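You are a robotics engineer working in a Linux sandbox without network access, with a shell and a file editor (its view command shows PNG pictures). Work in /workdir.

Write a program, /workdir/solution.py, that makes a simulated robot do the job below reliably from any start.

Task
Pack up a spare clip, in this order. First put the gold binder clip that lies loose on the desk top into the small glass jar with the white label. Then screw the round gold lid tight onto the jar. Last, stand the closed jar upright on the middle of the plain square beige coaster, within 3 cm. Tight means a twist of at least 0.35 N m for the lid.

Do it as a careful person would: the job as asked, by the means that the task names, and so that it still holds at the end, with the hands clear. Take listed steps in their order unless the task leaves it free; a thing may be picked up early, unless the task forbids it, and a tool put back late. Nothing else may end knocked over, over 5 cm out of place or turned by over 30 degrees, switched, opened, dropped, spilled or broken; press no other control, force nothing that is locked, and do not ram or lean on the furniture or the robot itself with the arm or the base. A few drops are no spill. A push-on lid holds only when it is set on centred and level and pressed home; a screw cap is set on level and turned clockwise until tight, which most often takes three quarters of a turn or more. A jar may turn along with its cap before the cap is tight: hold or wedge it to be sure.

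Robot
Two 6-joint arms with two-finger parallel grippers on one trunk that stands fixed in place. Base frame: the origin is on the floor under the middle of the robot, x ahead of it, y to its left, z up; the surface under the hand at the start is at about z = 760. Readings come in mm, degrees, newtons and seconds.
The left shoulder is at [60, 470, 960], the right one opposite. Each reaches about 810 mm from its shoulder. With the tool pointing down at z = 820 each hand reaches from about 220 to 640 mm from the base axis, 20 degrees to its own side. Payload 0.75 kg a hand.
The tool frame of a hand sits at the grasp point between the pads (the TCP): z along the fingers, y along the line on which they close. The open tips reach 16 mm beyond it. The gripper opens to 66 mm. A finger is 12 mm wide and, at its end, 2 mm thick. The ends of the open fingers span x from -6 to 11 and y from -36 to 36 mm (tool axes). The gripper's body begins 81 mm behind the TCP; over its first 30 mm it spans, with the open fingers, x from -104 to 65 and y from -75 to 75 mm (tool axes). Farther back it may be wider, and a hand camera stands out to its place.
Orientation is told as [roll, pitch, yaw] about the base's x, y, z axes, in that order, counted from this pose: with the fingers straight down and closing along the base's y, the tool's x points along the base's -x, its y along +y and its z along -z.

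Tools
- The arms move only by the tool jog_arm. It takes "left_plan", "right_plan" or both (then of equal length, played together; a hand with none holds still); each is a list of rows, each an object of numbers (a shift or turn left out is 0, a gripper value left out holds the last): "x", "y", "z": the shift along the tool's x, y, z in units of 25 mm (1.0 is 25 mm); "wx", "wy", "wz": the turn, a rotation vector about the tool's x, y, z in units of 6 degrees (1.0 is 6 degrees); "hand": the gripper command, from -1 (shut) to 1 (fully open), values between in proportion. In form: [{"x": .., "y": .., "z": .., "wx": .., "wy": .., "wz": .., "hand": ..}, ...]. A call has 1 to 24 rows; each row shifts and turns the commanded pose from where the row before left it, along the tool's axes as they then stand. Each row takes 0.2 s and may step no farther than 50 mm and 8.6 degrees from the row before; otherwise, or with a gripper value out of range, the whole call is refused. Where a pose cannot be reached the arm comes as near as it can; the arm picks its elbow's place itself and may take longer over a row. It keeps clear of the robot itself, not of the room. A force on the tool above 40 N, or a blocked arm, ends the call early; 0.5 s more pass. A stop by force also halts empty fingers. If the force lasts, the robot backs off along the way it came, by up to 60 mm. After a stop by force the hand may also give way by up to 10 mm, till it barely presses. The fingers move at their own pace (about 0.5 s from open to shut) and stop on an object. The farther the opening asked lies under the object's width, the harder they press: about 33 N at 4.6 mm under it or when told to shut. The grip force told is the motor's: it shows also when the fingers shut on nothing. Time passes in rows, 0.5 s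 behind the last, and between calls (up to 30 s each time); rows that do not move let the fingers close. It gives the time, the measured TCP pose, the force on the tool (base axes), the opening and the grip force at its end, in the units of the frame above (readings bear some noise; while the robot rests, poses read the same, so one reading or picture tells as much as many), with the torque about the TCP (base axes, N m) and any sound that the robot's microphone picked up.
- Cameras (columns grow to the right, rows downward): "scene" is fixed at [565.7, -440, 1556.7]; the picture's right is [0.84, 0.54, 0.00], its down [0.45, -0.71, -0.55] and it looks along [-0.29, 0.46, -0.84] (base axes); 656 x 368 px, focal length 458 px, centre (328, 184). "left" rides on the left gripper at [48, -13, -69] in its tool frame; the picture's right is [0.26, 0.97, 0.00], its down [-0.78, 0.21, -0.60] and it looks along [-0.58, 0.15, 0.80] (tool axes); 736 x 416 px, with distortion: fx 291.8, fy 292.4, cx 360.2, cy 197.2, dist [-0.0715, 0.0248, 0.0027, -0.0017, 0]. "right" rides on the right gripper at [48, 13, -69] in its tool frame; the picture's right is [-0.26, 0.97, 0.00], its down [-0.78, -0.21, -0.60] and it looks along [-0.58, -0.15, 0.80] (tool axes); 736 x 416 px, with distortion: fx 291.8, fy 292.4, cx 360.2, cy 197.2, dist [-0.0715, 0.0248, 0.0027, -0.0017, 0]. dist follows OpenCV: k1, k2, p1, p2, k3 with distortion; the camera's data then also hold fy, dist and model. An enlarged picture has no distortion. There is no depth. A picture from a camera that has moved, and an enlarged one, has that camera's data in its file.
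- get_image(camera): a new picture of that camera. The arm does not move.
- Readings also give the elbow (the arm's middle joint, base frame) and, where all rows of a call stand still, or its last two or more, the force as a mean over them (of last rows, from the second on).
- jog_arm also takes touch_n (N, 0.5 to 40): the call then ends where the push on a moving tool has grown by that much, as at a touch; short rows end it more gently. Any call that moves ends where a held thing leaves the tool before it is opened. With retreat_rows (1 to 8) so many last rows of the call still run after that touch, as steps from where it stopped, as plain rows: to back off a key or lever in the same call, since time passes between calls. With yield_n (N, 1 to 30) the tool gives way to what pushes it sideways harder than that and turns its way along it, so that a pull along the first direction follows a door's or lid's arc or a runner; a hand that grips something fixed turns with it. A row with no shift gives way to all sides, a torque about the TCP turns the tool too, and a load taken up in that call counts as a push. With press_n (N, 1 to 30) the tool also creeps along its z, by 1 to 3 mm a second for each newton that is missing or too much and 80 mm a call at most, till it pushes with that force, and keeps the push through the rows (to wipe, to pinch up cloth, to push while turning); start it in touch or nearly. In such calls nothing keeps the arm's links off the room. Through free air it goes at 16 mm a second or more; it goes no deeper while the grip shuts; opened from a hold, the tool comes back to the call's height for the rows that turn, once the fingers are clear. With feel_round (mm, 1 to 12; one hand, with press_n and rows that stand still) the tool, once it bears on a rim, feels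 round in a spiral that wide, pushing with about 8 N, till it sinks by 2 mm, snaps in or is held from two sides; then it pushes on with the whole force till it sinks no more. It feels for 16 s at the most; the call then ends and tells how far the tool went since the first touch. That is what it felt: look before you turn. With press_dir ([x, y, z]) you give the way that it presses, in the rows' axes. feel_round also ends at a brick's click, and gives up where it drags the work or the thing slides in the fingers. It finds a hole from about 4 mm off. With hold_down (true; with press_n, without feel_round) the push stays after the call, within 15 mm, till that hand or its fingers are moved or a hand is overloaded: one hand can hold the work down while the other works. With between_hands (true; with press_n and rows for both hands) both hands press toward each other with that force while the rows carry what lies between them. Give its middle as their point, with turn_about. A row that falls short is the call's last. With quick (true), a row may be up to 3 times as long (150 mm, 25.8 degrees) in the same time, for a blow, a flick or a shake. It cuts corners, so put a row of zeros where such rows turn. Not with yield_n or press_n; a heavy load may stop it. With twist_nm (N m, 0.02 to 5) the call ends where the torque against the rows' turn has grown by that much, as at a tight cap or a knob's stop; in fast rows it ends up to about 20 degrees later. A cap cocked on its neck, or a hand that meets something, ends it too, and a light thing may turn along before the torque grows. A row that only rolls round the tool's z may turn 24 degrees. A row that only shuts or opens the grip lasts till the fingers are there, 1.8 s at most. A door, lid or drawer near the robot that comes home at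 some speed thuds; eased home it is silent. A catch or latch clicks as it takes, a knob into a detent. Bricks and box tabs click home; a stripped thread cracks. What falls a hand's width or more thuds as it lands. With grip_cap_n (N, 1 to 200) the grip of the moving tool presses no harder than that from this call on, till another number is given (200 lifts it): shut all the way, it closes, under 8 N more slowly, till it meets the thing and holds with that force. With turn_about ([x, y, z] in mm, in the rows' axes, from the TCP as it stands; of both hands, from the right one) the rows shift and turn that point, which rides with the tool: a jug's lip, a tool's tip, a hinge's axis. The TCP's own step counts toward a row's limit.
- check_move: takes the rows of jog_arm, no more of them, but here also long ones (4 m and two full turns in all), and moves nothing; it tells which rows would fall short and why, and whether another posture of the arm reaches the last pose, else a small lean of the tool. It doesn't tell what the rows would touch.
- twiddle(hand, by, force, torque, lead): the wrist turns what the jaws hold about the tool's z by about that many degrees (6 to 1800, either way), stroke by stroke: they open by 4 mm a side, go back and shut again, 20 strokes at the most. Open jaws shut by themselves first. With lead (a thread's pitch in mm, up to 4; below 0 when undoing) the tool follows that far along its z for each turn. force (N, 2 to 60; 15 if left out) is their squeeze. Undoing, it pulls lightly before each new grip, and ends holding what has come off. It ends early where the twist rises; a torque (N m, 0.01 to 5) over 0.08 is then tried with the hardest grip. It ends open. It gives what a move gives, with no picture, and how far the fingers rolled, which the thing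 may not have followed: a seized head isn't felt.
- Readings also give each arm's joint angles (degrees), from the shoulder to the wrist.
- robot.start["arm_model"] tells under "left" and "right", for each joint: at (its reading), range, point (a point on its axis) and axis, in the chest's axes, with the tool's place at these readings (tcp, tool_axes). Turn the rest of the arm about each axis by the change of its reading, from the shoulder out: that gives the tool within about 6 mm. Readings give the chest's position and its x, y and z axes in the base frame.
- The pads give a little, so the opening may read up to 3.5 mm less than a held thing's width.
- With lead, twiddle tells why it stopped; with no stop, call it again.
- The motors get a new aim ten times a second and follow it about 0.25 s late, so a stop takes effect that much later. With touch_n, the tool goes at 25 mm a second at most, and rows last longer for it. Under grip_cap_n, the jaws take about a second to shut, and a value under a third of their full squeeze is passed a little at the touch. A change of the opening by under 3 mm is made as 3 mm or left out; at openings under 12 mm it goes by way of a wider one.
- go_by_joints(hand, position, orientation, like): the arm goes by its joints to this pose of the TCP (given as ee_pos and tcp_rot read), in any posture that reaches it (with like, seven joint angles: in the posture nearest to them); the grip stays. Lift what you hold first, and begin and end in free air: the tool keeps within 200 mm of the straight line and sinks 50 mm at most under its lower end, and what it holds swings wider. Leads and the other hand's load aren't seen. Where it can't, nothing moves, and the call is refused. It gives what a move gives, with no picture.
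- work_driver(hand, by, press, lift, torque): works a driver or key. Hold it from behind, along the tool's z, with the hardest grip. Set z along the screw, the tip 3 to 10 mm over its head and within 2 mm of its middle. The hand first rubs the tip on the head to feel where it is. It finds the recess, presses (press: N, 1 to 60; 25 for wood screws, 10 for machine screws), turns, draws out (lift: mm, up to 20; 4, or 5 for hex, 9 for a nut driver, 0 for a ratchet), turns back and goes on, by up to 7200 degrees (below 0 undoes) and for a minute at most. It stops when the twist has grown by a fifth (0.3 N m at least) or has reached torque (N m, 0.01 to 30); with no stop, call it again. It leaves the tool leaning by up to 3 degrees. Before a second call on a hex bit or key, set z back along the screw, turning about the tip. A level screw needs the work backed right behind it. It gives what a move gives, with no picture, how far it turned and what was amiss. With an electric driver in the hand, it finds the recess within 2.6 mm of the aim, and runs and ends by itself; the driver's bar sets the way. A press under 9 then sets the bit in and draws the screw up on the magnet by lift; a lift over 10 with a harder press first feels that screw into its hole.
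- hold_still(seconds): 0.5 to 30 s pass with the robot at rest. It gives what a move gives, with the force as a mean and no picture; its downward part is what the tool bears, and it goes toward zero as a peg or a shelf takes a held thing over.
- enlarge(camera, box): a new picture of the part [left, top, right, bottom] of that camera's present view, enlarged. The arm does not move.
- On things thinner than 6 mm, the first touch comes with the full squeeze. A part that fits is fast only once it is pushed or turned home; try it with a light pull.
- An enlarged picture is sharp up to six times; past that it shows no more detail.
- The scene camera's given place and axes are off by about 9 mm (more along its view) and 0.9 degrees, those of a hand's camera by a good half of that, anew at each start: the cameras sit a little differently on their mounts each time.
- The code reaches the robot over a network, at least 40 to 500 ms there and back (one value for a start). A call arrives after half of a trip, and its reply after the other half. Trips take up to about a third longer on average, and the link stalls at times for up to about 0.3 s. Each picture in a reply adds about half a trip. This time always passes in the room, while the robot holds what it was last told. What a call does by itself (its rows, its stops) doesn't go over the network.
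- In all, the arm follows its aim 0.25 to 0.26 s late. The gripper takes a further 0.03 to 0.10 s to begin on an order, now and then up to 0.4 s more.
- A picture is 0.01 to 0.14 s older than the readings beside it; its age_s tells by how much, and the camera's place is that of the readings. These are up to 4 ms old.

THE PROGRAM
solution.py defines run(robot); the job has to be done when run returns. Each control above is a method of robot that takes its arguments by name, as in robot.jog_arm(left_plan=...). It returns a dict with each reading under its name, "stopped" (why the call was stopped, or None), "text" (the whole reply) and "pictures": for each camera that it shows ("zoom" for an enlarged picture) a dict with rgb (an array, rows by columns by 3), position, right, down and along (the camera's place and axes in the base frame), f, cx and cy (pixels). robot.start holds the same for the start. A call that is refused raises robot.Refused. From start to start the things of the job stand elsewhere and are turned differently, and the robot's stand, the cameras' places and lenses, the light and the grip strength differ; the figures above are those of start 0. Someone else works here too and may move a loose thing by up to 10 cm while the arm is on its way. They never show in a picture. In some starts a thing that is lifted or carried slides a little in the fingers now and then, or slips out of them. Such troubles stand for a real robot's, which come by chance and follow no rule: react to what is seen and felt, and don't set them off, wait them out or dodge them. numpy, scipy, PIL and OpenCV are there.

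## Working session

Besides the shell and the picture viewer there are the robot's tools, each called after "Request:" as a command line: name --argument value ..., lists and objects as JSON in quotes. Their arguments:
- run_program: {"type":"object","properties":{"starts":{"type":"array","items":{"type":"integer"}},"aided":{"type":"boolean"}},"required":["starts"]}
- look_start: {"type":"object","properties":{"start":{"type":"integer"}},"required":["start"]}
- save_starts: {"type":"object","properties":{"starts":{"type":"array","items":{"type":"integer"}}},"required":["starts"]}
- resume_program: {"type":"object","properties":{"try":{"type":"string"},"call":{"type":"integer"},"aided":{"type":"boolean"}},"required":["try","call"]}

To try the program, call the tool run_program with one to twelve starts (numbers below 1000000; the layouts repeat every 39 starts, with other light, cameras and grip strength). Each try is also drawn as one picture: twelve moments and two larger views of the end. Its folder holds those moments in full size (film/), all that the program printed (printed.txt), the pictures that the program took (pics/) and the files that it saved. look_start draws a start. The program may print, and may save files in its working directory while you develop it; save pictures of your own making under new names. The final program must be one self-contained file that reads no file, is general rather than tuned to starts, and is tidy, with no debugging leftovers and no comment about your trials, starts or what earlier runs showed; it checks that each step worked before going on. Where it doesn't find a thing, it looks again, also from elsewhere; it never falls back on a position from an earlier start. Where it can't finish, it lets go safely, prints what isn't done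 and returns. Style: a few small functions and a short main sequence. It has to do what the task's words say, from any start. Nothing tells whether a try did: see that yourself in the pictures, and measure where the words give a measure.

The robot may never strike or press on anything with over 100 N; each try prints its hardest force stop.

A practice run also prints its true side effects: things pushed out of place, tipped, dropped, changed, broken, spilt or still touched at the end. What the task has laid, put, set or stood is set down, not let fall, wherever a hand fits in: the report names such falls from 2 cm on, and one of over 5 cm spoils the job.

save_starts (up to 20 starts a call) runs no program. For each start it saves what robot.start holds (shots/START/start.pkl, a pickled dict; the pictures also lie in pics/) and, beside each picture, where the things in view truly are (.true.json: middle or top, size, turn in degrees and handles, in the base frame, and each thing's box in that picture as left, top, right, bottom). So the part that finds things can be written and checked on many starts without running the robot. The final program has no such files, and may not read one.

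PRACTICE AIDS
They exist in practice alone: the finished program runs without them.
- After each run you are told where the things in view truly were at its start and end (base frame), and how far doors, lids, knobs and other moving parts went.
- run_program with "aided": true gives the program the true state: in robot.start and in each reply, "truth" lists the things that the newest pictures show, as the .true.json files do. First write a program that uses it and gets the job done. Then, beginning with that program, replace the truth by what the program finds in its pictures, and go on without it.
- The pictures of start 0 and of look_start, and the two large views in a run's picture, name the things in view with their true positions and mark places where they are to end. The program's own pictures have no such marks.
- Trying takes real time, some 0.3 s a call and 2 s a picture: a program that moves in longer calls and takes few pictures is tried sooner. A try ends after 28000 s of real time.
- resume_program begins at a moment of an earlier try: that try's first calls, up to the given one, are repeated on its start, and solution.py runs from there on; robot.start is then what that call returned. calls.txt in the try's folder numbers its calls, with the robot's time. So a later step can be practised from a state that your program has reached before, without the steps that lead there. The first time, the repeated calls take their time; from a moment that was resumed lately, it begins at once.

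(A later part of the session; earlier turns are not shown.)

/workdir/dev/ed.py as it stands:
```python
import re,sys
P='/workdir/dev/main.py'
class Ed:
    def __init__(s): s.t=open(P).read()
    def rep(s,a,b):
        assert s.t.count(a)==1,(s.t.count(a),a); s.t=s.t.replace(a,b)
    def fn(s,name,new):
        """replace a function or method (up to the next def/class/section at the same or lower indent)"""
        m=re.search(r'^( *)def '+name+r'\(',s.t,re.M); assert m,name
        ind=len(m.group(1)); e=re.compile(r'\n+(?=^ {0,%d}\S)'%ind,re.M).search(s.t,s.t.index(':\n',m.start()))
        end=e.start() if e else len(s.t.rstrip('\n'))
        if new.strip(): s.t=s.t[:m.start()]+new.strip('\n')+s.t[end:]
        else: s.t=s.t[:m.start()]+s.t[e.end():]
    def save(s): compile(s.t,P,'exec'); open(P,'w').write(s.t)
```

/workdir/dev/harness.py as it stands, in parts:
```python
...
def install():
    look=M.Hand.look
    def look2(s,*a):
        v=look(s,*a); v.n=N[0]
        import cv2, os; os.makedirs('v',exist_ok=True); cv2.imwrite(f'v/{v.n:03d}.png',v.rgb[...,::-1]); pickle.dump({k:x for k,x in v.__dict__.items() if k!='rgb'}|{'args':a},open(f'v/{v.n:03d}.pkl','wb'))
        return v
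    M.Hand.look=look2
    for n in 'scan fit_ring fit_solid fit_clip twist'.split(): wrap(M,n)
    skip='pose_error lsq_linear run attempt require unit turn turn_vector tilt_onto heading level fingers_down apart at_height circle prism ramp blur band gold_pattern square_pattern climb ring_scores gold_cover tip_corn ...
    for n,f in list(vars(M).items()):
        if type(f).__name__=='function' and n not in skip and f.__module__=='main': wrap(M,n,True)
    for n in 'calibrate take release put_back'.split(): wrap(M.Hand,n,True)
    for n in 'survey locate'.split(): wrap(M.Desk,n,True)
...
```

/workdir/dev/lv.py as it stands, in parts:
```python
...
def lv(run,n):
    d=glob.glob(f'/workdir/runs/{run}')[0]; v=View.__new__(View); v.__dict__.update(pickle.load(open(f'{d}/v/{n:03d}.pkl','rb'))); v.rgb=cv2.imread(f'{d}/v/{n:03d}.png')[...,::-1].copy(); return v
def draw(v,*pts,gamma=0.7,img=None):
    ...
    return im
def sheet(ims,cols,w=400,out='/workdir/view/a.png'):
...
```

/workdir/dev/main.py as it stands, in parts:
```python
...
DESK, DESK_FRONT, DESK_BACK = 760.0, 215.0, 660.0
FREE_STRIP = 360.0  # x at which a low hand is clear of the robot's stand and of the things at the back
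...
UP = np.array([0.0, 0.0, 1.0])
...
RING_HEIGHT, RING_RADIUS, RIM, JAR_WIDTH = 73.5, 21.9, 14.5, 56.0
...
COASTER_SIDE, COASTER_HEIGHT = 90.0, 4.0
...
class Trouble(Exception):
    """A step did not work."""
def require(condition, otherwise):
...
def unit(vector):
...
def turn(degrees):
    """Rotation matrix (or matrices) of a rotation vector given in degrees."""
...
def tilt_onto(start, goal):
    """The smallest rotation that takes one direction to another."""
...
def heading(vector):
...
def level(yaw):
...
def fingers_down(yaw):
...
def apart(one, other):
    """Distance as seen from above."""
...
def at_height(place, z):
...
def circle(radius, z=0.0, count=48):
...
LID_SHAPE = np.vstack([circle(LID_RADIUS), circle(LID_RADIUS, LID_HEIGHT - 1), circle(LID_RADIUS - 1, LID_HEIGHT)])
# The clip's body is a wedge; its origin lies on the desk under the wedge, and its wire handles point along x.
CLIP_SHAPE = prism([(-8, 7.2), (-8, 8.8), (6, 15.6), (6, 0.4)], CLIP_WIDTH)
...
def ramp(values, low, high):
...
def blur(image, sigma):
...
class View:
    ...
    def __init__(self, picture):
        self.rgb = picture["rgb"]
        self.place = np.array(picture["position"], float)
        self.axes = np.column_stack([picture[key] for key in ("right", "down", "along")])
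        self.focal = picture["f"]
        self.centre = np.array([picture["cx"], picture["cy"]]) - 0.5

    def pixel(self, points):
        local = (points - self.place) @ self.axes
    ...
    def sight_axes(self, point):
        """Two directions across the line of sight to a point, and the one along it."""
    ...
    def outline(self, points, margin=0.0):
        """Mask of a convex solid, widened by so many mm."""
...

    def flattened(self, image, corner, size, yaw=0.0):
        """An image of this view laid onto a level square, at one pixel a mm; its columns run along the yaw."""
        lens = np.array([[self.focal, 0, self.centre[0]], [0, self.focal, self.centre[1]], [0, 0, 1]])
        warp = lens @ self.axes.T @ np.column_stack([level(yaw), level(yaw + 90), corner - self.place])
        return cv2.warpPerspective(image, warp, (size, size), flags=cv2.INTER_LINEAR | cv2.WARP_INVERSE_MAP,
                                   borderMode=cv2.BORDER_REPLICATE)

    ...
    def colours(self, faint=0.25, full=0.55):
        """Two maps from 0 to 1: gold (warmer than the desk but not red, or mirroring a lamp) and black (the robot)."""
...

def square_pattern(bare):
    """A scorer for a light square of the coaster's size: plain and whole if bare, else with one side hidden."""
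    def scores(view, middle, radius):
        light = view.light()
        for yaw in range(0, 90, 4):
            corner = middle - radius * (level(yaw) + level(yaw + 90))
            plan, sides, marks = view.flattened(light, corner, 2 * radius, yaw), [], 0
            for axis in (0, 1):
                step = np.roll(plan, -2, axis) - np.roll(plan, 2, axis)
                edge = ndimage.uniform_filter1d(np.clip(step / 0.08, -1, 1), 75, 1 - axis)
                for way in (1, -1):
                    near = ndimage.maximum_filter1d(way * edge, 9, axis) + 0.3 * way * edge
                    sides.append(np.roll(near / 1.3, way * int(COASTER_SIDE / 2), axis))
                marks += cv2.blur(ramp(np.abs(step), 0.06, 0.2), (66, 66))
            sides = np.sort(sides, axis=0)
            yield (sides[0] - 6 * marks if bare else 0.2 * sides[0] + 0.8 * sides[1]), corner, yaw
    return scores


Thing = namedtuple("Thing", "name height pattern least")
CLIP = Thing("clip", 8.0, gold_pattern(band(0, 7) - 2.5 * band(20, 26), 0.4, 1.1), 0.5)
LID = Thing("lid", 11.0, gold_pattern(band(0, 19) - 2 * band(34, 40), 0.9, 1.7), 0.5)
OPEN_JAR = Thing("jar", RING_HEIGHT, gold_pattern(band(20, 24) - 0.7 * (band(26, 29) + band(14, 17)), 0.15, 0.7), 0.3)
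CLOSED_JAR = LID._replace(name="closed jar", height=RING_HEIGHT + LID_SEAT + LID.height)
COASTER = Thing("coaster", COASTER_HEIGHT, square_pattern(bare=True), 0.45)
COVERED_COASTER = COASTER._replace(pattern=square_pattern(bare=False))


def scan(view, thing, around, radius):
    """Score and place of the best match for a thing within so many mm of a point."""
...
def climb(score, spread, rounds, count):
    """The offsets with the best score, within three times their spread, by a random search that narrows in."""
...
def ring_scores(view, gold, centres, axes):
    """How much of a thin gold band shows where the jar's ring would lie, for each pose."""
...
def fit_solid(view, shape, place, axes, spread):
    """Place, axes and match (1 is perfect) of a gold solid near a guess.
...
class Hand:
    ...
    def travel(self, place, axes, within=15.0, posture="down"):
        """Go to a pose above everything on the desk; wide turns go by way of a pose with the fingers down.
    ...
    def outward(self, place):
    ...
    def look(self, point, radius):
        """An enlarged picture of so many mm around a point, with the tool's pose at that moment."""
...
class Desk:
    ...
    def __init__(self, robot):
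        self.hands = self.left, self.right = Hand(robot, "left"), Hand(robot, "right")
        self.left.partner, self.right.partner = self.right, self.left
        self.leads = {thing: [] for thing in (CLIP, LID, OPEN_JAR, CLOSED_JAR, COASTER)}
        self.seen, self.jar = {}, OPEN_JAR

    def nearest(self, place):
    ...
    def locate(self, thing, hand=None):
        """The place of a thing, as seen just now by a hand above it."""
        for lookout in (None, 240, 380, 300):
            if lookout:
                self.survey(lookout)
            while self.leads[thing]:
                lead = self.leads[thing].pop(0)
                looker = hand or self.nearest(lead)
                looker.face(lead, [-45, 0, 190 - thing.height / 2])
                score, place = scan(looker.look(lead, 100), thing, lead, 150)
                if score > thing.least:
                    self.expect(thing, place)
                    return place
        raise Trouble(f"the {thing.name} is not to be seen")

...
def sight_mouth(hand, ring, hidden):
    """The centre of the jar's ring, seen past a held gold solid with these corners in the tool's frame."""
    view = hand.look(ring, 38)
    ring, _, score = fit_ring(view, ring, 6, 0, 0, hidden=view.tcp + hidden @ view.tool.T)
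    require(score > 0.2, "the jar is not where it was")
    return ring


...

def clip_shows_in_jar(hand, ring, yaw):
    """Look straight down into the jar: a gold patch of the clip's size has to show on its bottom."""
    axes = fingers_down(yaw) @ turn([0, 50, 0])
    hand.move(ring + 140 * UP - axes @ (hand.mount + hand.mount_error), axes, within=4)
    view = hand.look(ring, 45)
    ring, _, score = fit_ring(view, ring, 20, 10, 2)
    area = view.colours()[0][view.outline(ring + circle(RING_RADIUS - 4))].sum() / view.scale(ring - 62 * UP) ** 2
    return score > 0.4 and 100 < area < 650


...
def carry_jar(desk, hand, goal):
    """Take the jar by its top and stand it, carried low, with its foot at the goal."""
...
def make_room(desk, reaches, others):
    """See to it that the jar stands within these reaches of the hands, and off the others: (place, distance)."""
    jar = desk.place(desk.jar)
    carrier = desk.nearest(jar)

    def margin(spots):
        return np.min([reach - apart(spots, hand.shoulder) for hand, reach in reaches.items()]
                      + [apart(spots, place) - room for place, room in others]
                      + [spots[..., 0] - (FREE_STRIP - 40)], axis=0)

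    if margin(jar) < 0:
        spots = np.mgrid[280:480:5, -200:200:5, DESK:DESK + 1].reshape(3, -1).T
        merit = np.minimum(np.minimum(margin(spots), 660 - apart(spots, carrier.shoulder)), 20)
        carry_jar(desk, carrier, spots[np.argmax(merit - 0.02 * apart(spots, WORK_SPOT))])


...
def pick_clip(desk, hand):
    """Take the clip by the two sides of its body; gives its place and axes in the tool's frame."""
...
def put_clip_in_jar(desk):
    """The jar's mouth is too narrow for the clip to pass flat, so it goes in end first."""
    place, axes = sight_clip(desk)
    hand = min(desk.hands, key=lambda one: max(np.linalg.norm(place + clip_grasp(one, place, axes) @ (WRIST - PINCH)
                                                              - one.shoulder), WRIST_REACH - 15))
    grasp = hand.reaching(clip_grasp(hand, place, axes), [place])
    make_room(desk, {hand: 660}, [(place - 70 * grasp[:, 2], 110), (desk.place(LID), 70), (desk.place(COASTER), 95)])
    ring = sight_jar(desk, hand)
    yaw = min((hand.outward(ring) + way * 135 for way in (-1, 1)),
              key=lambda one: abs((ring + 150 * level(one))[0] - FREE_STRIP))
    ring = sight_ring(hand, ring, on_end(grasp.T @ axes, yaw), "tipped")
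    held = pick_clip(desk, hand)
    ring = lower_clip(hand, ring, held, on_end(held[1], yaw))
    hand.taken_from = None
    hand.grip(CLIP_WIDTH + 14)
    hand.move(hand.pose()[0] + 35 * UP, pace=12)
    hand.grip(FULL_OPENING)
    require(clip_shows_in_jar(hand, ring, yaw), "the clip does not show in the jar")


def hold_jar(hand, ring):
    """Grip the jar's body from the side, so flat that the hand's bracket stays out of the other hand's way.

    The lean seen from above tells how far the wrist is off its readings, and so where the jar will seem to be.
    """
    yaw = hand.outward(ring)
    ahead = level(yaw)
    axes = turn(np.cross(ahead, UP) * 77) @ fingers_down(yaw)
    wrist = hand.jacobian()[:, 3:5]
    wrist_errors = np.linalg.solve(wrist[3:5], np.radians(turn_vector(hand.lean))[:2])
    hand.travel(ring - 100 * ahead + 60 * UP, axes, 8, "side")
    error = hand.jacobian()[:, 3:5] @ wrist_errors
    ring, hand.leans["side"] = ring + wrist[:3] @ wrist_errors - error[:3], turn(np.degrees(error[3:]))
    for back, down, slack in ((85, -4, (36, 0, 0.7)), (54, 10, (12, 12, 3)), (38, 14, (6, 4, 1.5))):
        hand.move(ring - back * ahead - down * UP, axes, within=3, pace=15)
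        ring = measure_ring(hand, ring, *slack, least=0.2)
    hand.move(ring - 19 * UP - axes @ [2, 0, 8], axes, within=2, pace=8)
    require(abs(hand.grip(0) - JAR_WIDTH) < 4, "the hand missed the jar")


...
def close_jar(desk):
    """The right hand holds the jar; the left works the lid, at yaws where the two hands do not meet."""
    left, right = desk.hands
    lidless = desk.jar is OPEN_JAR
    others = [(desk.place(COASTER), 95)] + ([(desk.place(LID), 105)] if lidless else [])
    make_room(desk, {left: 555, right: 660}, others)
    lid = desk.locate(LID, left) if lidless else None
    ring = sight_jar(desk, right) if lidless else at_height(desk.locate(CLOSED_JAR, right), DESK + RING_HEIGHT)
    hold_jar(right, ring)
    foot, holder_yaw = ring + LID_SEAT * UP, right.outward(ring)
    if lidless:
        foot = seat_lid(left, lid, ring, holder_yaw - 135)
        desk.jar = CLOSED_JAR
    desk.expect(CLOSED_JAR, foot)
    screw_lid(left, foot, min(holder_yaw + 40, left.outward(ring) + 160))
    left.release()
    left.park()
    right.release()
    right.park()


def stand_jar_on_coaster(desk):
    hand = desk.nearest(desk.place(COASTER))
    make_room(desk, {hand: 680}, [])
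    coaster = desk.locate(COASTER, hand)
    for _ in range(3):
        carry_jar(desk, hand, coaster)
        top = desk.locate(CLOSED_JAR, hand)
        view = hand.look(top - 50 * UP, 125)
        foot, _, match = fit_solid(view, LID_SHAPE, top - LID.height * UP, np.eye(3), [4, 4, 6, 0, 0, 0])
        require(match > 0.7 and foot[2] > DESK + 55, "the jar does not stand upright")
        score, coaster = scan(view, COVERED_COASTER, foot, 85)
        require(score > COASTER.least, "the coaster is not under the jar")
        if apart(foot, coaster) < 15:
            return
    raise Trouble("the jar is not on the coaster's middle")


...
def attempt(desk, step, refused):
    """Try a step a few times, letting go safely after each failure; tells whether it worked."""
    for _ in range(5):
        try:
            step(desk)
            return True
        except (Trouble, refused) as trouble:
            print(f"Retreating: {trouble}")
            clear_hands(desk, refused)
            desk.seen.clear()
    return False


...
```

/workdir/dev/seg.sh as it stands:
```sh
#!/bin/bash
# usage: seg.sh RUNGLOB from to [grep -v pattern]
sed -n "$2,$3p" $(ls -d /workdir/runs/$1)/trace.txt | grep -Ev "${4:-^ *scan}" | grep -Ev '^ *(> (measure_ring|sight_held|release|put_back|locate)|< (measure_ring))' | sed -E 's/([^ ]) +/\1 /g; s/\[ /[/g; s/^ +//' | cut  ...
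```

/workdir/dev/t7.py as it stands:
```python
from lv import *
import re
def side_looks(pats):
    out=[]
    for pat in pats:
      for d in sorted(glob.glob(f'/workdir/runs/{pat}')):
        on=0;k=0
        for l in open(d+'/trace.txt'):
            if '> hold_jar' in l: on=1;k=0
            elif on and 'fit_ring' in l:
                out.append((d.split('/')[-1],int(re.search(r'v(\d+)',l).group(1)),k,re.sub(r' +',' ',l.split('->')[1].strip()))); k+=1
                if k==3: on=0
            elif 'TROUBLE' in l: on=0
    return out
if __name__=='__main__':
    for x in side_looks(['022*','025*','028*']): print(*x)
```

```bash
cd /workdir && cat > dev/t8.py <<'EOF'
from t7 import *
import time
def fit2(view, guess, across, along, tilt, rolls=(0,), lat=1):
    gold = view.colours(full=1.0)[0]
    sight, scale = view.sight_axes(guess), view.scale(guess)
    steps = np.arange(-across, across + 0.1, 1.2)
    grid = guess + np.stack(np.meshgrid(steps, steps, np.unique(np.linspace(-along, along, 5))), -1).reshape(-1, 3) @ sight.T
    soft=blur(gold, 0.6 * scale)
    facing=turn(UP*heading(sight[:,2]))
    sc=np.array([ring_scores(view, soft, grid, turn(facing[:,0]*r*tilt)) for r in rolls])
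    i,j=np.unravel_index(np.argmax(sc),sc.shape); centre=grid[j]; t0=np.array([rolls[i]*tilt,0,0])
    sharp = blur(gold, 0.35 * scale)
    def pose(offsets):
        return centre + offsets[:, :3] @ sight.T, turn((t0+offsets[:, 3:])@facing.T)
    found = climb(lambda tries: ring_scores(view, sharp, *pose(tries)), [lat, lat, along / 4, tilt, min(tilt,10*abs(unit(centre-view.place)[2])), 0], 24, 300)
    centres, axes = pose(found[None])
    return centres[0], axes[0][:, 2], ring_scores(view, gold, centres, axes)[0]
L=side_looks(['022*','025*','028*'])
seen=set()
for i,(d,n,k,txt) in enumerate(L):
    if k or d=='025_start12' or d in seen: continue
    seen.add(d)
    v=lv(d,n); g=v.args[0]
    ref=np.array(re.findall(r'-?\d+\.\d*',L[i+2][3])[:3],float) if L[min(i+2,len(L)-1)][2]==2 else g
    out=[]
    for kw in (dict(along=0,tilt=3,lat=2.5),dict(along=0,tilt=3,rolls=(-1.5,0,1.5)),dict(along=10,tilt=3,lat=2.5)):
        c,a,s=fit2(v,g,36,**kw); c=v.tcp+tilt_onto(a,UP)@(c-v.tcp); out.append(f'{np.round(c-ref)} {np.degrees(a[:2]).round()} {s:.2f}')
    print(d,' | '.join(out))
EOF
python dev/t8.py | sed -E 's/ +/ /g; s/\[ /[/g; s/\.( |\])/\1/g'
```

```text
022_start0 [-5 -8 -2] [-0 0] 0.21 | [-2 -9 -2] [-0 0] 0.19 | [5 7 1] [-1 1] 0.32
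022_start1 [-4 0 0] [2 -1] 0.45 | [-4 0 0] [2 -1] 0.45 | [-4 1 1] [2 -1] 0.46
022_start4 [-1 -3 -1] [-3 2] 0.33 | [-1 -3 -1] [-3 2] 0.33 | [10 7 3] [-2 3] 0.41
022_start6 [-0 1 0] [-3 1] 0.45 | [-0 1 0] [-3 1] 0.45 | [1 3 1] [-2 1] 0.45
025_start11 [-1 3 1] [1 1] 0.51 | [-1 3 1] [1 1] 0.51 | [-0 5 1] [1 1] 0.51
025_start13 [-2 -3 -1] [-2 2] 0.30 | [-2 -3 -1] [-2 2] 0.30 | [5 7 2] [-2 3] 0.39
025_start2 [2 2 -0] [-2 2] 0.48 | [2 2 -0] [-2 2] 0.48 | [9 10 3] [-2 3] 0.51
025_start5 [3 3 1] [-2 1] 0.45 | [3 3 1] [-2 1] 0.45 | [2 2 1] [-2 1] 0.45
025_start8 [-4 -0 -1] [2 -1] 0.50 | [-4 -0 -1] [2 -1] 0.50 | [-3 2 0] [2 -1] 0.52
025_start9 [2 3 0] [1 -0] 0.51 | [2 3 0] [1 -0] 0.51 | [5 7 2] [2 0] 0.52
028_start10 [-2 -2 -2] [1 -0] 0.52 | [-2 -2 -2] [1 -0] 0.52 | [1 2 0] [1 0] 0.59
028_start12 [0 -1 -0] [1 -1] 0.41 | [0 -1 -0] [1 -1] 0.41 | [8 9 3] [1 0] 0.51
028_start14 [-3 -4 -1] [0 0] 0.37 | [-3 -4 -1] [0 0] 0.37 | [-1 -2 -1] [0 0] 0.38
028_start15 [-2 -4 -1] [-3 2] 0.32 | [-2 -4 -1] [-3 2] 0.32 | [7 7 2] [-3 3] 0.42
028_start16 [-1 -3 -1] [-5 3] 0.37 | [-1 -3 -1] [-5 3] 0.37 | [7 7 2] [-5 4] 0.45
028_start17 [7 -4 2] [-1 4] 0.18 | [2 -1 -10] [-6 0] 0.21 | [14 13 -3] [-4 3] 0.28
028_start18 [-1 0 0] [2 -2] 0.41 | [-1 0 0] [2 -2] 0.41 | [6 13 4] [2 -1] 0.54
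028_start20 [-3 -3 -1] [2 -1] 0.33 | [-3 -2 -1] [2 -1] 0.33 | [6 11 3] [2 0] 0.45
```

```bash
cd /workdir && dev/seg.sh 028_start14 160 176 | cut -c1-150; echo ...; dev/seg.sh 028_start14 640 658 '^ *scan|binder'| cut -c1-150;  echo ...; dev/seg.sh 028_start14 695 713 '^ *scan|binder'| cut -c1-150; echo ...; dev/seg.sh 028_start14 750 765 '^ *scan|binder'| cut -c1-150
```

```text
#69 123.00 r 4 [477.2 -101.5 887.5] [1.5 -15.8 49.9] [5.1 3.7 6.2] [-0.4, 0.28, 0.07] w 65.9 0.1
fit_ring v70 -> ([492.7 -84.3 832.9] n[-0.6 0.6] 0.85)
lean R[-0.5 0.1 0. ]
< sight_ring [492.1 -83.7 832.9]
> take R [492.1 -83.7 836.9] R[6.6 -14. 49.9] (38 50)
#71 125.20 r 5 [488.7 -87.8 867.4] [0.1 -15.6 50.4] [-15.3 -15.1 0.1] [-0.16, 0.35, -0.03] w 65.9 0.1
#72 126.80 r 5 [492.6 -84.8 854.3] [0.1 -15.2 50. ] [-16.6 -14.6 0.6] [-0.13, 0.27, 0.01] w 65.9 0.0
#73 128.00 r 3 [490.8 -84.5 852.1] [0.4 -15.1 50.2] [1.9 2. 4.1] [-0.15, -0.01, 0.01] w 65.9 0.0
#74 129.50 r 1 {hand:-1.00} [490.7 -84.5 851.9] [0.5 -15.1 50.1] [-0.3 -0.8 5.8] [-0.09, 0.07, 0.09] w 40.5 29.3
#75 131.20 r 5 [492.7 -83.1 879.2] [0.3 -15.3 50.2] [-1.4 -1.7 -10.9] [0.33, -0.25, 0.01] w 40.5 28.6
TRUE clip jar [495, -78, 831] 176 1
#76 133.70 r 14 [439.7 -19.9 875.4] [-0.1 -15.1 50.7] [-12.3 -15.4 -3.2] [0.33, -0.31, 0.0] w 0.0 20.7 stopped in row 7 (right): the held thing left t
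TRUE clip jar [465, -44, 804] -180 0
!!! TROUBLE carry_jar the right arm was stopped: stopped in row 7 (right hand): the held thing left the tool; the commanded pose is now the measured o
> clear_hands <class '__main__.Refused'>
...
#280 478.40 r 6 [344.7 25.7 924.9] [0.6 -10.4 46.9] [-0.8 2. 4.8] [-0.35, 0.32, 0.0] w 65.9 0.1
> sight_lid R [354.6 34.7 837.5] R[4. -9.4 46.2] (85 48)
#281 479.60 r 3 [345.7 26.3 920. ] [0.6 -10.5 46.5] [6.1 9.6 6.4] [-0.32, 0.31, 0.02] w 65.9 0.1
fit_solid v282 -> ([352.3 36.7 841. ] R[0. 0. 0.] 0.87)
#283 481.70 r 4 [347.6 31.2 890.9] [0.9 -10.8 45.9] [2.3 5.5 6.8] [-0.45, 0.13, 0.06] w 65.9 0.1
fit_solid v284 -> ([352.1 37.4 840.6] R[0. 0. 0.] 0.87)
< sight_lid [352.1 37.4 840.6]
> take R [352.1 37.4 842.6] R[4. -9.4 46.2] (38 50)
#285 483.80 r 4 [350.4 36.9 877.4] [1. -10.9 45.9] [-12.2 -22. -0.2] [-0.39, 0.15, 0.02] w 65.9 0.2
#286 485.00 r 3 [350.1 35.9 875.3] [1. -10.7 46.2] [2.1 3.9 5.1] [-0.36, 0.24, -0.08] w 65.9 0.0
#287 486.60 r 5 [351. 38.1 863.1] [1.1 -11. 46.3] [2.6 6. 6.1] [-0.4, 0.28, -0.03] w 65.9 0.0
#288 487.90 r 3 [351.6 37.2 860.5] [0.8 -10.8 46.4] [-3.3 -4.3 2.6] [0.25, -0.01, -0.01] w 65.9 0.0
#289 489.40 r 1 {hand:-1.00} [351.7 37. 860.2] [0.9 -10.7 46.4] [3.9 8.8 7.4] [-0.33, 0.19, -0.08] w 45.8 29.0
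#290 492.00 r 5 [353.8 41.2 894.1] [1.1 -11.3 46.2] [3. 5.3 2.7] [-0.42, 0.09, -0.02] w 0.0 23.1 stopped in row 5 (right): the held thing left the too
TRUE clip jar [354, 43, 804] -180 0
TRUE lid [354, 43, 844] -35 0
!!! TROUBLE carry_jar the right arm was stopped: stopped in row 5 (right hand): the held thing left the tool; the commanded pose is now the measured o
> clear_hands <class '__main__.Refused'>
...
> take R [352.3 38. 842.2] R[4. -9.4 46.3] (38 50)
#310 528.60 r 4 [352.5 37.9 878. ] [1.1 -11.4 46. ] [-3.2 -3.6 3.7] [-0.47, 0.14, -0.01] w 65.9 0.1
#311 529.90 r 3 [351. 35.3 874.2] [1. -10.8 46.3] [4.1 6. 4.1] [-0.11, 0.06, -0.07] w 65.9 0.0
#312 531.50 r 5 [349.6 36.3 854.9] [0.9 -9.8 46.3] [-3. -7.8 2.9] [-0.3, 0.32, 0.02] w 65.9 0.1
#313 532.70 r 3 [351.7 36.6 856.9] [0.5 -10.2 46.5] [-10.7 -21.2 -1.7] [0.29, -0.01, 0.05] w 65.9 0.0
#314 534.40 r 1 {hand:-1.00} [351.9 36.9 857.3] [0.5 -10.3 46.2] [-10.1 -19.8 0.1] [0.38, -0.05, -0.03] w 45.8 28.6
TRUE clip jar [355, 43, 804] -180 0
TRUE lid [355, 43, 844] -35 0
#315 536.10 r 5 [352.3 38.3 882.6] [0.7 -10.5 46.1] [-1. -2.8 -11.1] [0.3, -0.27, 0.01] w 45.8 28.8
TRUE clip jar [355, 45, 830] -180 1
TRUE lid [355, 44, 870] -35 1
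#316 538.70 r 21 [400.9 -39.5 881.7] [0.8 -9.9 45.8] [-9.4 -11.9 -3.1] [0.29, -0.28, 0.02] w 0.0 23.3 stopped in row 8 (right): the held thing left th
TRUE clip jar [379, -2, 804] -179 0
TRUE lid [379, -2, 844] -34 0
!!! TROUBLE carry_jar the right arm was stopped: stopped in row 8 (right hand): the held thing left the tool; the commanded pose is now the measured o
> clear_hands <class '__main__.Refused'>
...
< sight_lid [377. -6.9 840.3]
> take R [377. -6.9 842.3] R[1.5 -3.8 43.9] (38 50)
#337 576.20 r 4 [375.6 -8.5 869. ] [0.9 -4.3 44. ] [4.9 6.6 5.8] [-0.33, 0.26, -0.06] w 65.9 0.0
#338 577.40 r 3 [377.7 -5.9 874.1] [0.9 -4.6 44. ] [-15.1 -21.6 -2.1] [0.37, -0.2, -0.04] w 65.9 0.0
#339 579.00 r 5 [376.9 -6.9 856.6] [0.8 -4.2 43.8] [-3.2 -5. 3.5] [0.08, -0.02, 0.04] w 65.9 0.0
#340 580.60 r 1 {hand:-1.00} [376.8 -6.8 856.4] [0.9 -4.1 43.8] [-2.2 -1.4 4.9] [-0.18, 0.14, -0.04] w 45.6 29.6
#341 582.20 r 5 [378.3 -5.8 882.7] [1. -4.2 43.8] [-2.5 -3.4 -10.8] [0.29, -0.3, -0.03] w 45.4 28.3
TRUE clip jar [380, -1, 830] -179 0
TRUE lid [380, -1, 871] -34 0
#342 585.90 r 18 [467.1 -152.9 880.5] [1.2 -4.2 43.5] [3.1 1.7 1.4] [-0.04, 0.21, 0.04] w 0.0 22.3 stopped in row 13 (right): the held thing left the 
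TRUE clip jar [453, -124, 804] 179 0
TRUE lid [453, -124, 844] -36 0
!!! TROUBLE carry_jar the right arm was stopped: stopped in row 13 (right hand): the held thing left the tool; the commanded pose is now the measured 
> clear_hands <class '__main__.Refused'>
```

```bash
cd /workdir && cat > dev/t9.py <<'EOF'
from lv import *
import re
for d in sorted(glob.glob('/workdir/runs/02[58]*')):
    out=[]
    for l in open(d+'/trace.txt'):
        m=re.search(r'scan v(\d+) (closed jar|coaster) -> \((\S+) \[(.*?)\]',l)
        if m and m.group(2)=='closed jar' and float(m.group(3))>0.5:
            v=lv(d.split('/')[-1],int(m.group(1)))
            if v.args[1]!=100: continue
            p=np.array(m.group(4).split(),float); s,c=scan(v,COVERED_COASTER,p,85); out.append(f'{s:.2f}/{apart(p,c):.0f}')
    print(d[-8:],*out)
EOF
python dev/t9.py; grep -h -A3 'locate coaster' runs/028*/trace.txt | grep 'scan.*coaster' | awk '{printf "%s ", $5}'
```

```text
_start10
_start11 0.36/84 0.33/60 0.28/38 0.50/7
_start12
_start13 0.31/84 0.82/2
5_start2 0.36/84 0.79/6
5_start5 0.31/84 0.87/8
5_start8 0.33/85 0.81/4
5_start9 0.30/71 0.32/55 0.28/84 0.57/6
_start10 0.32/65 0.56/18 0.52/17 0.48/4
_start12 0.26/84 0.32/82 0.26/51 0.46/16
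_start14 0.35/59 0.38/79 0.35/75 0.39/50 0.24/66 0.29/36 0.38/74 0.83/9
_start15 0.35/58 0.68/6
_start16 0.32/76 0.83/2
_start17
_start18 0.26/69 0.57/6
_start20 0.38/77 0.48/8
```

```bash
cd /workdir && cat > dev/t9.py <<'EOF'
from lv import *
import re
ims=[]
for d in sorted(glob.glob('/workdir/runs/02[58]*')):
    foot=None
    for l in open(d+'/trace.txt'):
        if 'TRUE clip jar' in l: tj=np.array(re.findall(r'-?\d+',l)[:3],float)
        if 'TRUE chipboard' in l: tc=np.array(re.findall(r'-?\d+',l)[:3],float)
        m=re.search(r'fit_solid v(\d+) -> \(\[(.*?)\]',l)
        if m: foot=np.array(m.group(2).split(),float); fn=m.group(1)
        m=re.search(r'scan v(\d+) (coaster) -> \((\S+) \[(.*?)\]',l)
        if m and foot is not None and fn==m.group(1):
            v=lv(d.split('/')[-1],int(fn)); c=np.array(m.group(4).split(),float)
            print(d[-8:],m.group(3),(foot-c)[:2],(tj-tc)[:2],foot[2])
            if float(m.group(3))<0.6: ims.append(draw(v,c+circle(45),at_height(foot,764)+circle(28),gamma=1))
sheet(ims[:9],3,480)
EOF
python dev/t9.py
```

```text
_start11 0.52 [-1.   0.3] [-1. -2.] 845.2
_start13 0.83 [-3.1 -0.7] [-2.  0.] 846.0
5_start2 0.77 [-0.6 -1.4] [1. 0.] 847.0
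5_start5 0.85 [ 0.  -1.4] [2. 1.] 847.4
5_start8 0.82 [ 1.2 -5. ] [ 2. -5.] 845.6
5_start9 0.55 [-0.3 -3.6] [ 4. -6.] 847.6
_start10 0.52 [  7.3 -13.4] [  8. -13.] 845.4
_start10 0.56 [-1.9 -3.7] [-2. -5.] 844.6
_start12 0.48 [-1.9  3.8] [5. 6.] 851.9
_start14 0.84 [ 1.2 -0.9] [ 4. -2.] 847.6
_start15 0.70 [-5.1  4.3] [-4.  6.] 847.6
_start16 0.84 [-4.3  1.2] [-2.  5.] 846.8
_start18 0.55 [ 0. -3.] [ 6. -2.] 848.9
_start20 0.50 [ 0.  -2.2] [ 5. -4.] 846.6
```

View /workdir/view/a.png

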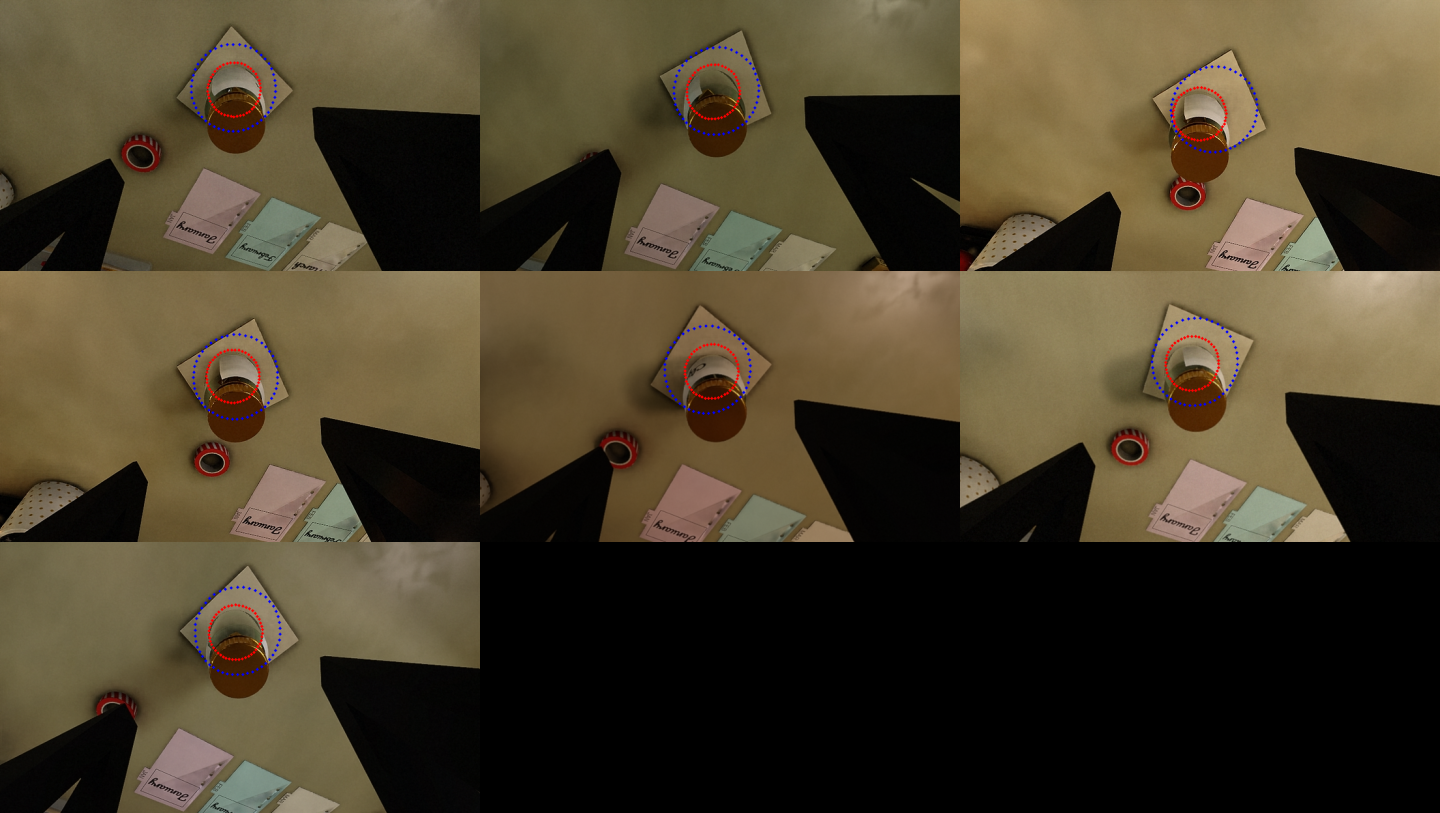

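```bash
cd /workdir && cat > dev/e.py <<'EOF'
from ed import Ed
e=Ed()
e.rep('''        self.centre = np.array([picture["cx"], picture["cy"]]) - 0.5
''','''        self.centre = np.array([picture["cx"], picture["cy"]]) - 0.5
        self.shown = np.ones(self.rgb.shape[:2], np.float32)
''')
e.rep('''    def flattened(self''','''    def hide(self, points, margin):
        """Mark a convex solid as standing in the way of what is sought."""
        self.shown[self.outline(points, margin)] = 0

    def flattened(self''')
e.fn("square_pattern",'''
def square_pattern(view, middle, radius):
    """A scorer for a plain light square of the coaster's size; hidden parts count neither for nor against it."""
    light = view.light()
    for yaw in range(0, 90, 4):
        corner = middle - radius * (level(yaw) + level(yaw + 90))
        plan, shown = (view.flattened(image, corner, 2 * radius, yaw) for image in (light, view.shown))
        sides, marks = [], 0
        for axis in (0, 1):
            step = (np.roll(plan, -2, axis) - np.roll(plan, 2, axis)) * shown
            marks += cv2.blur(ramp(np.abs(step), 0.06, 0.2), (66, 66))
            for way in (1, -1):
                edge = ndimage.uniform_filter1d(np.clip(way * step / 0.08, -1, 1) + 0.7 * (1 - shown), 75, 1 - axis)
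                near = ndimage.maximum_filter1d(edge, 9, axis) + 0.3 * edge
                sides.append(np.roll(near / 1.3, way * int(COASTER_SIDE / 2), axis))
        yield np.min(sides, axis=0) - 6 * marks, corner, yaw
''')
e.rep('''square_pattern(bare=True), 0.45)
COVERED_COASTER = COASTER._replace(pattern=square_pattern(bare=False))
''','''square_pattern, 0.45)
''')
e.rep('''# The clip's body is a wedge''','''JAR_SHAPE = np.vstack([circle(JAR_WIDTH / 2), circle(JAR_WIDTH / 2, RING_HEIGHT + RIM + 6)])
# The clip's body is a wedge''')
e.fn("fit_ring",'''
def fit_ring(view, guess, across, along, tilt):
    """Centre, axis and score of the jar's ring.

    It may be off the guess by so many mm across and along the line of sight, and lean by about the tilt; seen
    nearly edge on, it is kept from leaning so far that its top would be taken for its underside.
    """
    gold = view.colours(full=1.0)[0] * view.shown
    sight, scale = view.sight_axes(guess), view.scale(guess)
    steps, depths = np.arange(-across, across + 0.1, 1.2), np.unique(np.linspace(-along, along, 5))
    grid = guess + np.stack(np.meshgrid(steps, steps, depths), -1).reshape(-1, 3) @ sight.T
    centre = grid[np.argmax(ring_scores(view, blur(gold, 0.6 * scale), grid, np.eye(3)))]
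    sharp, facing = blur(gold, 0.35 * scale), turn(UP * heading(sight[:, 2]))

    def pose(offsets):
        return centre + offsets[:, :3] @ sight.T, turn(offsets[:, 3:] @ facing.T)

    shift, nod = max(1, across / 15), min(tilt, 10 * abs(unit(centre - view.place)[2]))
    found = climb(lambda tries: ring_scores(view, sharp, *pose(tries)), [shift, shift, along / 4, tilt, nod, 0], 24, 300)
    centres, axes = pose(found[None])
    return centres[0], axes[0][:, 2], ring_scores(view, gold, centres, axes)[0]
''')
e.rep('''    ring, _, score = fit_ring(view, ring, 6, 0, 0, hidden=view.tcp + hidden @ view.tool.T)
''','''    view.hide(view.tcp + hidden @ view.tool.T, 1)
    ring, _, score = fit_ring(view, ring, 6, 0, 0)
''')
e.rep('''                score, place = scan(looker.look(lead, 100), thing, lead, 150)
''','''                view = looker.look(lead, 100)
                if self.jar in self.seen:
                    view.hide(at_height(self.seen[self.jar], DESK) + JAR_SHAPE, 7)
                score, place = scan(view, thing, lead, 150)
''')
e.rep('''        self.seen, self.jar = {}, OPEN_JAR
''','''        self.seen, self.jar, self.clip_taker = {}, OPEN_JAR, None
''')
e.rep("    jar = desk.place(desk.jar)\n","    jar = desk.locate(desk.jar)\n")
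e.rep("            desk.seen.clear()\n","")
e.rep("    for _ in range(5):\n        try:","    for _ in range(8):\n        try:")
e.rep("(desk.place(LID), 70)","(desk.locate(LID), 70)")
e.rep('''    others = [(desk.place(COASTER), 95)] + ([(desk.place(LID), 105)] if lidless else [])
    make_room(desk, {left: 555, right: 660}, others)
    lid = desk.locate(LID, left) if lidless else None
''','''    lid = desk.locate(LID, left) if lidless else None
    make_room(desk, {left: 555, right: 660}, [(desk.place(COASTER), 95)] + ([(lid, 105)] if lidless else []))
''')
e.rep("((85, -4, (36, 0, 0.7))","((85, 7, (36, 0, 3))")
e.fn("clip_shows_in_jar",'''
def clip_shows_in_jar(hand, ring):
    """Look straight down into the jar: a gold patch of the clip's size has to show on its bottom."""
    axes = fingers_down(tipped_yaw(hand, ring)) @ turn([0, 50, 0])
    for across in (40, 10):
        hand.travel(ring + 140 * UP - axes @ (hand.mount + hand.mount_error), axes, 4, "tipped")
        view = hand.look(ring, 35 + across)
        ring, _, score = fit_ring(view, ring, across, 10, 2)
        require(score > 0.4, "the jar is not where it was")
    area = view.colours()[0][view.outline(ring + circle(RING_RADIUS - 4))].sum() / view.scale(ring - 62 * UP) ** 2
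    return 100 < area < 650
''')
e.rep('''def clip_shows_in_jar(''','''def tipped_yaw(hand, ring):
    """The yaw for a hand that is tipped over beside the jar, at which its body lies over the free strip."""
    return min((hand.outward(ring) + way * 135 for way in (-1, 1)),
               key=lambda yaw: abs((ring + 150 * level(yaw))[0] - FREE_STRIP))


def clip_shows_in_jar(''')
e.rep('''    yaw = min((hand.outward(ring) + way * 135 for way in (-1, 1)),
              key=lambda one: abs((ring + 150 * level(one))[0] - FREE_STRIP))
''','''    yaw = tipped_yaw(hand, ring)
''')
e.rep('''so it goes in end first."""
''','''so it goes in end first."""
    if desk.clip_taker and clip_shows_in_jar(desk.clip_taker, desk.locate(OPEN_JAR, desk.clip_taker)):
        return
''')
e.rep("    held = pick_clip(desk, hand)\n","    held, desk.clip_taker = pick_clip(desk, hand), hand\n")
e.rep("clip_shows_in_jar(hand, ring, yaw), ","clip_shows_in_jar(hand, ring), ")
e.fn("stand_jar_on_coaster",'''
def stand_jar_on_coaster(desk):
    hand = desk.nearest(desk.place(COASTER))
    make_room(desk, {hand: 680}, [])
    for _ in range(4):
        coaster, top = desk.locate(COASTER, hand), desk.locate(CLOSED_JAR, hand)
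        lid, _, match = fit_solid(hand.look(top, 50), LID_SHAPE, top - LID.height * UP, np.eye(3), [4, 4, 6, 0, 0, 0])
        require(match > 0.7 and lid[2] > DESK + 55, "the jar does not stand upright")
        if apart(lid, coaster) < 16:
            return
        carry_jar(desk, hand, coaster)
    raise Trouble("the jar is not on the coaster's middle")
''')
e.save()
EOF
cd dev && python e.py && sed -i "s/over_mouth scan/over_mouth tipped_yaw scan/; s/if k!='rgb'/if k not in('rgb','shown')/" harness.py && sed -i "s/\[...,::-1\].copy(); return v/[...,::-1].copy(); v.shown=np.ones(v.rgb.shape[:2],np.float32); return v/" lv.py && cat > t9.py <<'EOF'
from lv import *
import re
for d in sorted(glob.glob('/workdir/runs/02[58]*')):
    out=[]
    for l in open(d+'/trace.txt'):
        if 'TRUE clip jar' in l: tj=np.array(re.findall(r'-?\d+',l)[:3],float)
        if 'TRUE chipboard' in l: tc=np.array(re.findall(r'-?\d+',l)[:3],float)
        m=re.search(r'scan v(\d+) (closed jar|coaster) -> \((\S+) \[(.*?)\]',l)
        if m and m.group(2)=='closed jar' and float(m.group(3))>0.5:
            v=lv(d.split('/')[-1],int(m.group(1)))
            if v.args[1]!=100: continue
            p=np.array(m.group(4).split(),float); v.hide(at_height(p,DESK)+JAR_SHAPE,7); s,c=scan(v,COASTER,p,85); out.append(f'{s:.2f}/{apart(p,c):.0f}({apart(tj,tc):.0f})')
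    print(d[-8:],*out)
EOF
python t9.py
```

```text
_start10
_start11 0.58/39(164) 0.47/41(164) 0.59/37(164) 0.68/2(2)
_start12
_start13 0.56/36(201) 0.69/3(2)
5_start2 0.56/35(222) 0.64/4(1)
5_start5 0.58/38(138) 0.62/3(2)
5_start8 0.61/47(217) 0.62/33(5)
5_start9 0.54/37(223) 0.45/36(223) 0.56/38(223) 0.63/7(7)
_start10 0.56/42(259) 0.75/14(15) 0.71/15(15) 0.63/1(5)
_start12 0.59/35(268) 0.48/32(266) 0.58/38(266) 0.57/36(8)
_start14 0.56/39(282) 0.48/29(282) 0.56/32(282) 0.50/47(231) 0.49/29(231) 0.54/49(88) 0.55/32(88) 0.63/37(4)
_start15 0.61/45(109) 0.64/1(7)
_start16 0.57/43(267) 0.72/2(5)
_start17
_start18 0.62/66(296) 0.71/4(6)
_start20 0.57/37(180) 0.78/9(6)
```

```bash
cd /workdir && cat > dev/t9.py <<'EOF'
from lv import *
import re
def pat(neutral,wmin,margin):
  def square_pattern(view, middle, radius):
    light = view.light()
    for yaw in range(0, 90, 4):
        corner = middle - radius * (level(yaw) + level(yaw + 90))
        plan, shown = (view.flattened(image, corner, 2 * radius, yaw) for image in (light, view.shown))
        sides, marks = [], 0
        for axis in (0, 1):
            step = (np.roll(plan, -2, axis) - np.roll(plan, 2, axis)) * shown
            marks += cv2.blur(ramp(np.abs(step), 0.06, 0.2), (66, 66))
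            for way in (1, -1):
                edge = ndimage.uniform_filter1d(np.clip(way * step / 0.08, -1, 1) + neutral * (1 - shown), 75, 1 - axis)
                near = ndimage.maximum_filter1d(edge, 9, axis) + 0.3 * edge
                sides.append(np.roll(near / 1.3, way * int(COASTER_SIDE / 2), axis))
        yield wmin*np.min(sides, axis=0)+(1-wmin)*np.mean(sides,axis=0) - 6 * marks, corner, yaw
  return square_pattern
C=[]
for d in sorted(glob.glob('/workdir/runs/02[58]*')):
    tj=tc=None
    for l in open(d+'/trace.txt'):
        if 'TRUE clip jar' in l: tj=np.array(re.findall(r'-?\d+',l)[:3],float)
        if 'TRUE chipboard' in l: tc=np.array(re.findall(r'-?\d+',l)[:3],float)
        m=re.search(r'scan v(\d+) (closed jar|coaster) -> \((\S+) \[(.*?)\]',l)
        if m and m.group(2)=='closed jar' and float(m.group(3))>0.5:
            v=lv(d.split('/')[-1],int(m.group(1)))
            if v.args[1]==100: C.append((d.split('/')[-1],int(m.group(1)),np.array(m.group(4).split(),float),tj-tc))
for a in ((0,0,3),(0.2,0,3),(0.3,0.3,3),(0.4,0.5,3),(0.3,0.3,7),(0.4,0.5,7)):
    pos=[];neg=[];err=[]
    for d,n,p,off in C:
        v=lv(d,n); v.hide(at_height(p,DESK)+JAR_SHAPE,a[2]); s,c=scan(v,COASTER._replace(pattern=pat(*a)),p,85)
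        if np.hypot(*off[:2])<80: pos.append(s); err.append(apart(p-c,off))
        elif np.hypot(*off[:2])>100: neg.append(s)
    print(a,'pos',np.sort(np.array(pos)*100).round()[:6],'neg',np.sort(np.array(neg)*100).round()[-4:],'err',np.sort(err).round()[-5:])
EOF
python dev/t9.py
```

```text
(0, 0, 3) pos [15. 26. 29. 30. 31. 32.] neg [41. 41. 44. 51.] err [29. 37. 43. 82. 88.]
(0.2, 0, 3) pos [25. 35. 36. 36. 37. 37.] neg [42. 43. 44. 51.] err [29. 36. 37. 74. 82.]
(0.3, 0.3, 3) pos [30. 30. 31. 33. 34. 34.] neg [34. 35. 39. 44.] err [33. 37. 37. 72. 82.]
(0.4, 0.5, 3) pos [30. 33. 34. 35. 36. 36.] neg [34. 34. 37. 40.] err [33. 35. 37. 52. 70.]
(0.3, 0.3, 7) pos [35. 39. 51. 52. 53. 53.] neg [35. 35. 40. 43.] err [5. 6. 6. 6. 7.]
(0.4, 0.5, 7) pos [37. 41. 49. 50. 50. 52.] neg [37. 37. 38. 39.] err [ 6.  6.  7. 33. 46.]
```

```bash
cd /workdir && sed -i 's/def pat(neutral,wmin,margin):/def pat(neutral,wmin,margin,wm):/; s/- 6 \* marks/- wm * marks/; s/^for a in .*/for a in ((0.3,0.3,7,0),(0.4,0.5,7,0),(0.5,0.5,7,0),(0.5,1,7,0),(0.4,0.5,10,0),(0.4,0.5,10,6),(0.4,0.5,10,3),(0.5,1,10,3),(0.4,0.5,4,0)):/' dev/t9.py && python dev/t9.py
```

```text
(0.3, 0.3, 7, 0) pos [64. 64. 64. 65. 65. 65.] neg [35. 36. 41. 44.] err [6. 6. 7. 7. 8.]
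(0.4, 0.5, 7, 0) pos [61. 61. 61. 62. 62. 62.] neg [37. 37. 39. 40.] err [6. 7. 7. 7. 8.]
(0.5, 0.5, 7, 0) pos [67. 68. 68. 68. 68. 69.] neg [45. 45. 45. 45.] err [6. 7. 7. 7. 8.]
(0.5, 1, 7, 0) pos [50. 52. 52. 52. 55. 56.] neg [44. 44. 45. 45.] err [ 6.  7.  7.  8. 13.]
(0.4, 0.5, 10, 0) pos [60. 60. 60. 60. 61. 61.] neg [40. 40. 40. 40.] err [7. 7. 7. 7. 7.]
(0.4, 0.5, 10, 6) pos [51. 52. 54. 56. 57. 58.] neg [39. 39. 40. 40.] err [6. 6. 6. 6. 7.]
(0.4, 0.5, 10, 3) pos [55. 58. 58. 59. 59. 59.] neg [39. 39. 40. 40.] err [6. 6. 6. 7. 7.]
(0.5, 1, 10, 3) pos [49. 50. 50. 50. 52. 54.] neg [47. 48. 48. 50.] err [ 7.  7.  8. 35. 45.]
(0.4, 0.5, 4, 0) pos [61. 62. 62. 62. 64. 65.] neg [35. 35. 39. 41.] err [6. 7. 7. 7. 8.]
```

```bash
cd /workdir && cat > dev/e.py <<'EOF'
from ed import Ed
e=Ed()
e.fn("square_pattern",'''
def square_pattern(bare):
    """A scorer for a light square of the coaster's size: plain and whole if bare, else partly hidden."""
    def scores(view, middle, radius):
        light = view.light()
        for yaw in range(0, 90, 4):
            corner = middle - radius * (level(yaw) + level(yaw + 90))
            plan, shown = (view.flattened(image, corner, 2 * radius, yaw) for image in (light, view.shown))
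            sides, marks = [], 0
            for axis in (0, 1):
                step = (np.roll(plan, -2, axis) - np.roll(plan, 2, axis)) * shown
                marks += cv2.blur(ramp(np.abs(step), 0.06, 0.2), (66, 66))
                for way in (1, -1):
                    edge = ndimage.uniform_filter1d(np.clip(way * step / 0.08, -1, 1) + 0.4 * (1 - shown), 75, 1 - axis)
                    near = ndimage.maximum_filter1d(edge, 9, axis) + 0.3 * edge
                    sides.append(np.roll(near / 1.3, way * int(COASTER_SIDE / 2), axis))
            weakest = np.min(sides, axis=0)
            yield (weakest - 6 * marks if bare else (weakest + np.mean(sides, axis=0)) / 2), corner, yaw
    return scores
''')
e.rep('''square_pattern, 0.45)
''','''square_pattern(bare=True), 0.45)
COVERED_COASTER = COASTER._replace(pattern=square_pattern(bare=False), least=0.51)
''')
e.rep('''                view = looker.look(lead, 100)
                if self.jar in self.seen:
                    view.hide(at_height(self.seen[self.jar], DESK) + JAR_SHAPE, 7)
                score, place = scan(view, thing, lead, 150)
''','''                score, place = scan(looker.look(lead, 100), thing, lead, 150)
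''')
e.fn("stand_jar_on_coaster",'''
def stand_jar_on_coaster(desk):
    for _ in range(4):
        foot, coaster = sight_closed_jar(desk, desk.nearest(desk.place(COASTER)))
        if coaster is None:
            make_room(desk, {desk.nearest(desk.place(COASTER)): 680}, [])
            coaster = desk.locate(COASTER)
        elif apart(foot, coaster) < 15:
            return
        carry_jar(desk, desk.nearest(coaster), coaster)
    raise Trouble("the jar is not on the coaster's middle")
''')
e.rep('''def tipped_yaw(''','''def sight_closed_jar(desk):
    """The place of the upright, closed jar, and that of the coaster if it lies under or close beside it."""
    top = desk.locate(CLOSED_JAR)
    view = desk.nearest(top).look(top - 50 * UP, 125)
    lid, _, match = fit_solid(view, LID_SHAPE, top - LID.height * UP, np.eye(3), [4, 4, 6, 0, 0, 0])
    require(match > 0.7 and lid[2] > DESK + 55, "the jar does not stand upright")
    view.hide(at_height(lid, DESK) + JAR_SHAPE, 5)
    score, coaster = scan(view, COVERED_COASTER, lid, 100)
    return lid, coaster if score > COVERED_COASTER.least else None


def tipped_yaw(''')
e.rep('''def sight_closed_jar(desk):''','''def sight_closed_jar(desk, hand):''')
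e.rep('''    top = desk.locate(CLOSED_JAR)
    view = desk.nearest(top).look(''','''    top = desk.locate(CLOSED_JAR, hand)
    view = hand.look(''')
e.fn("stand_jar_on_coaster",'''
def stand_jar_on_coaster(desk):
    hand = desk.nearest(desk.place(COASTER))
    make_room(desk, {hand: 680}, [])
    for _ in range(4):
        jar, coaster = sight_closed_jar(desk, hand)
        if coaster is not None and apart(jar, coaster) < 15:
            return
        carry_jar(desk, hand, desk.locate(COASTER, hand) if coaster is None else coaster)
    raise Trouble("the jar is not on the coaster's middle")
''')
e.save()
EOF
cd dev && python e.py && python -m pyflakes main.py 2>&1 | head
```

```text
python3.13: No module named pyflakes
```

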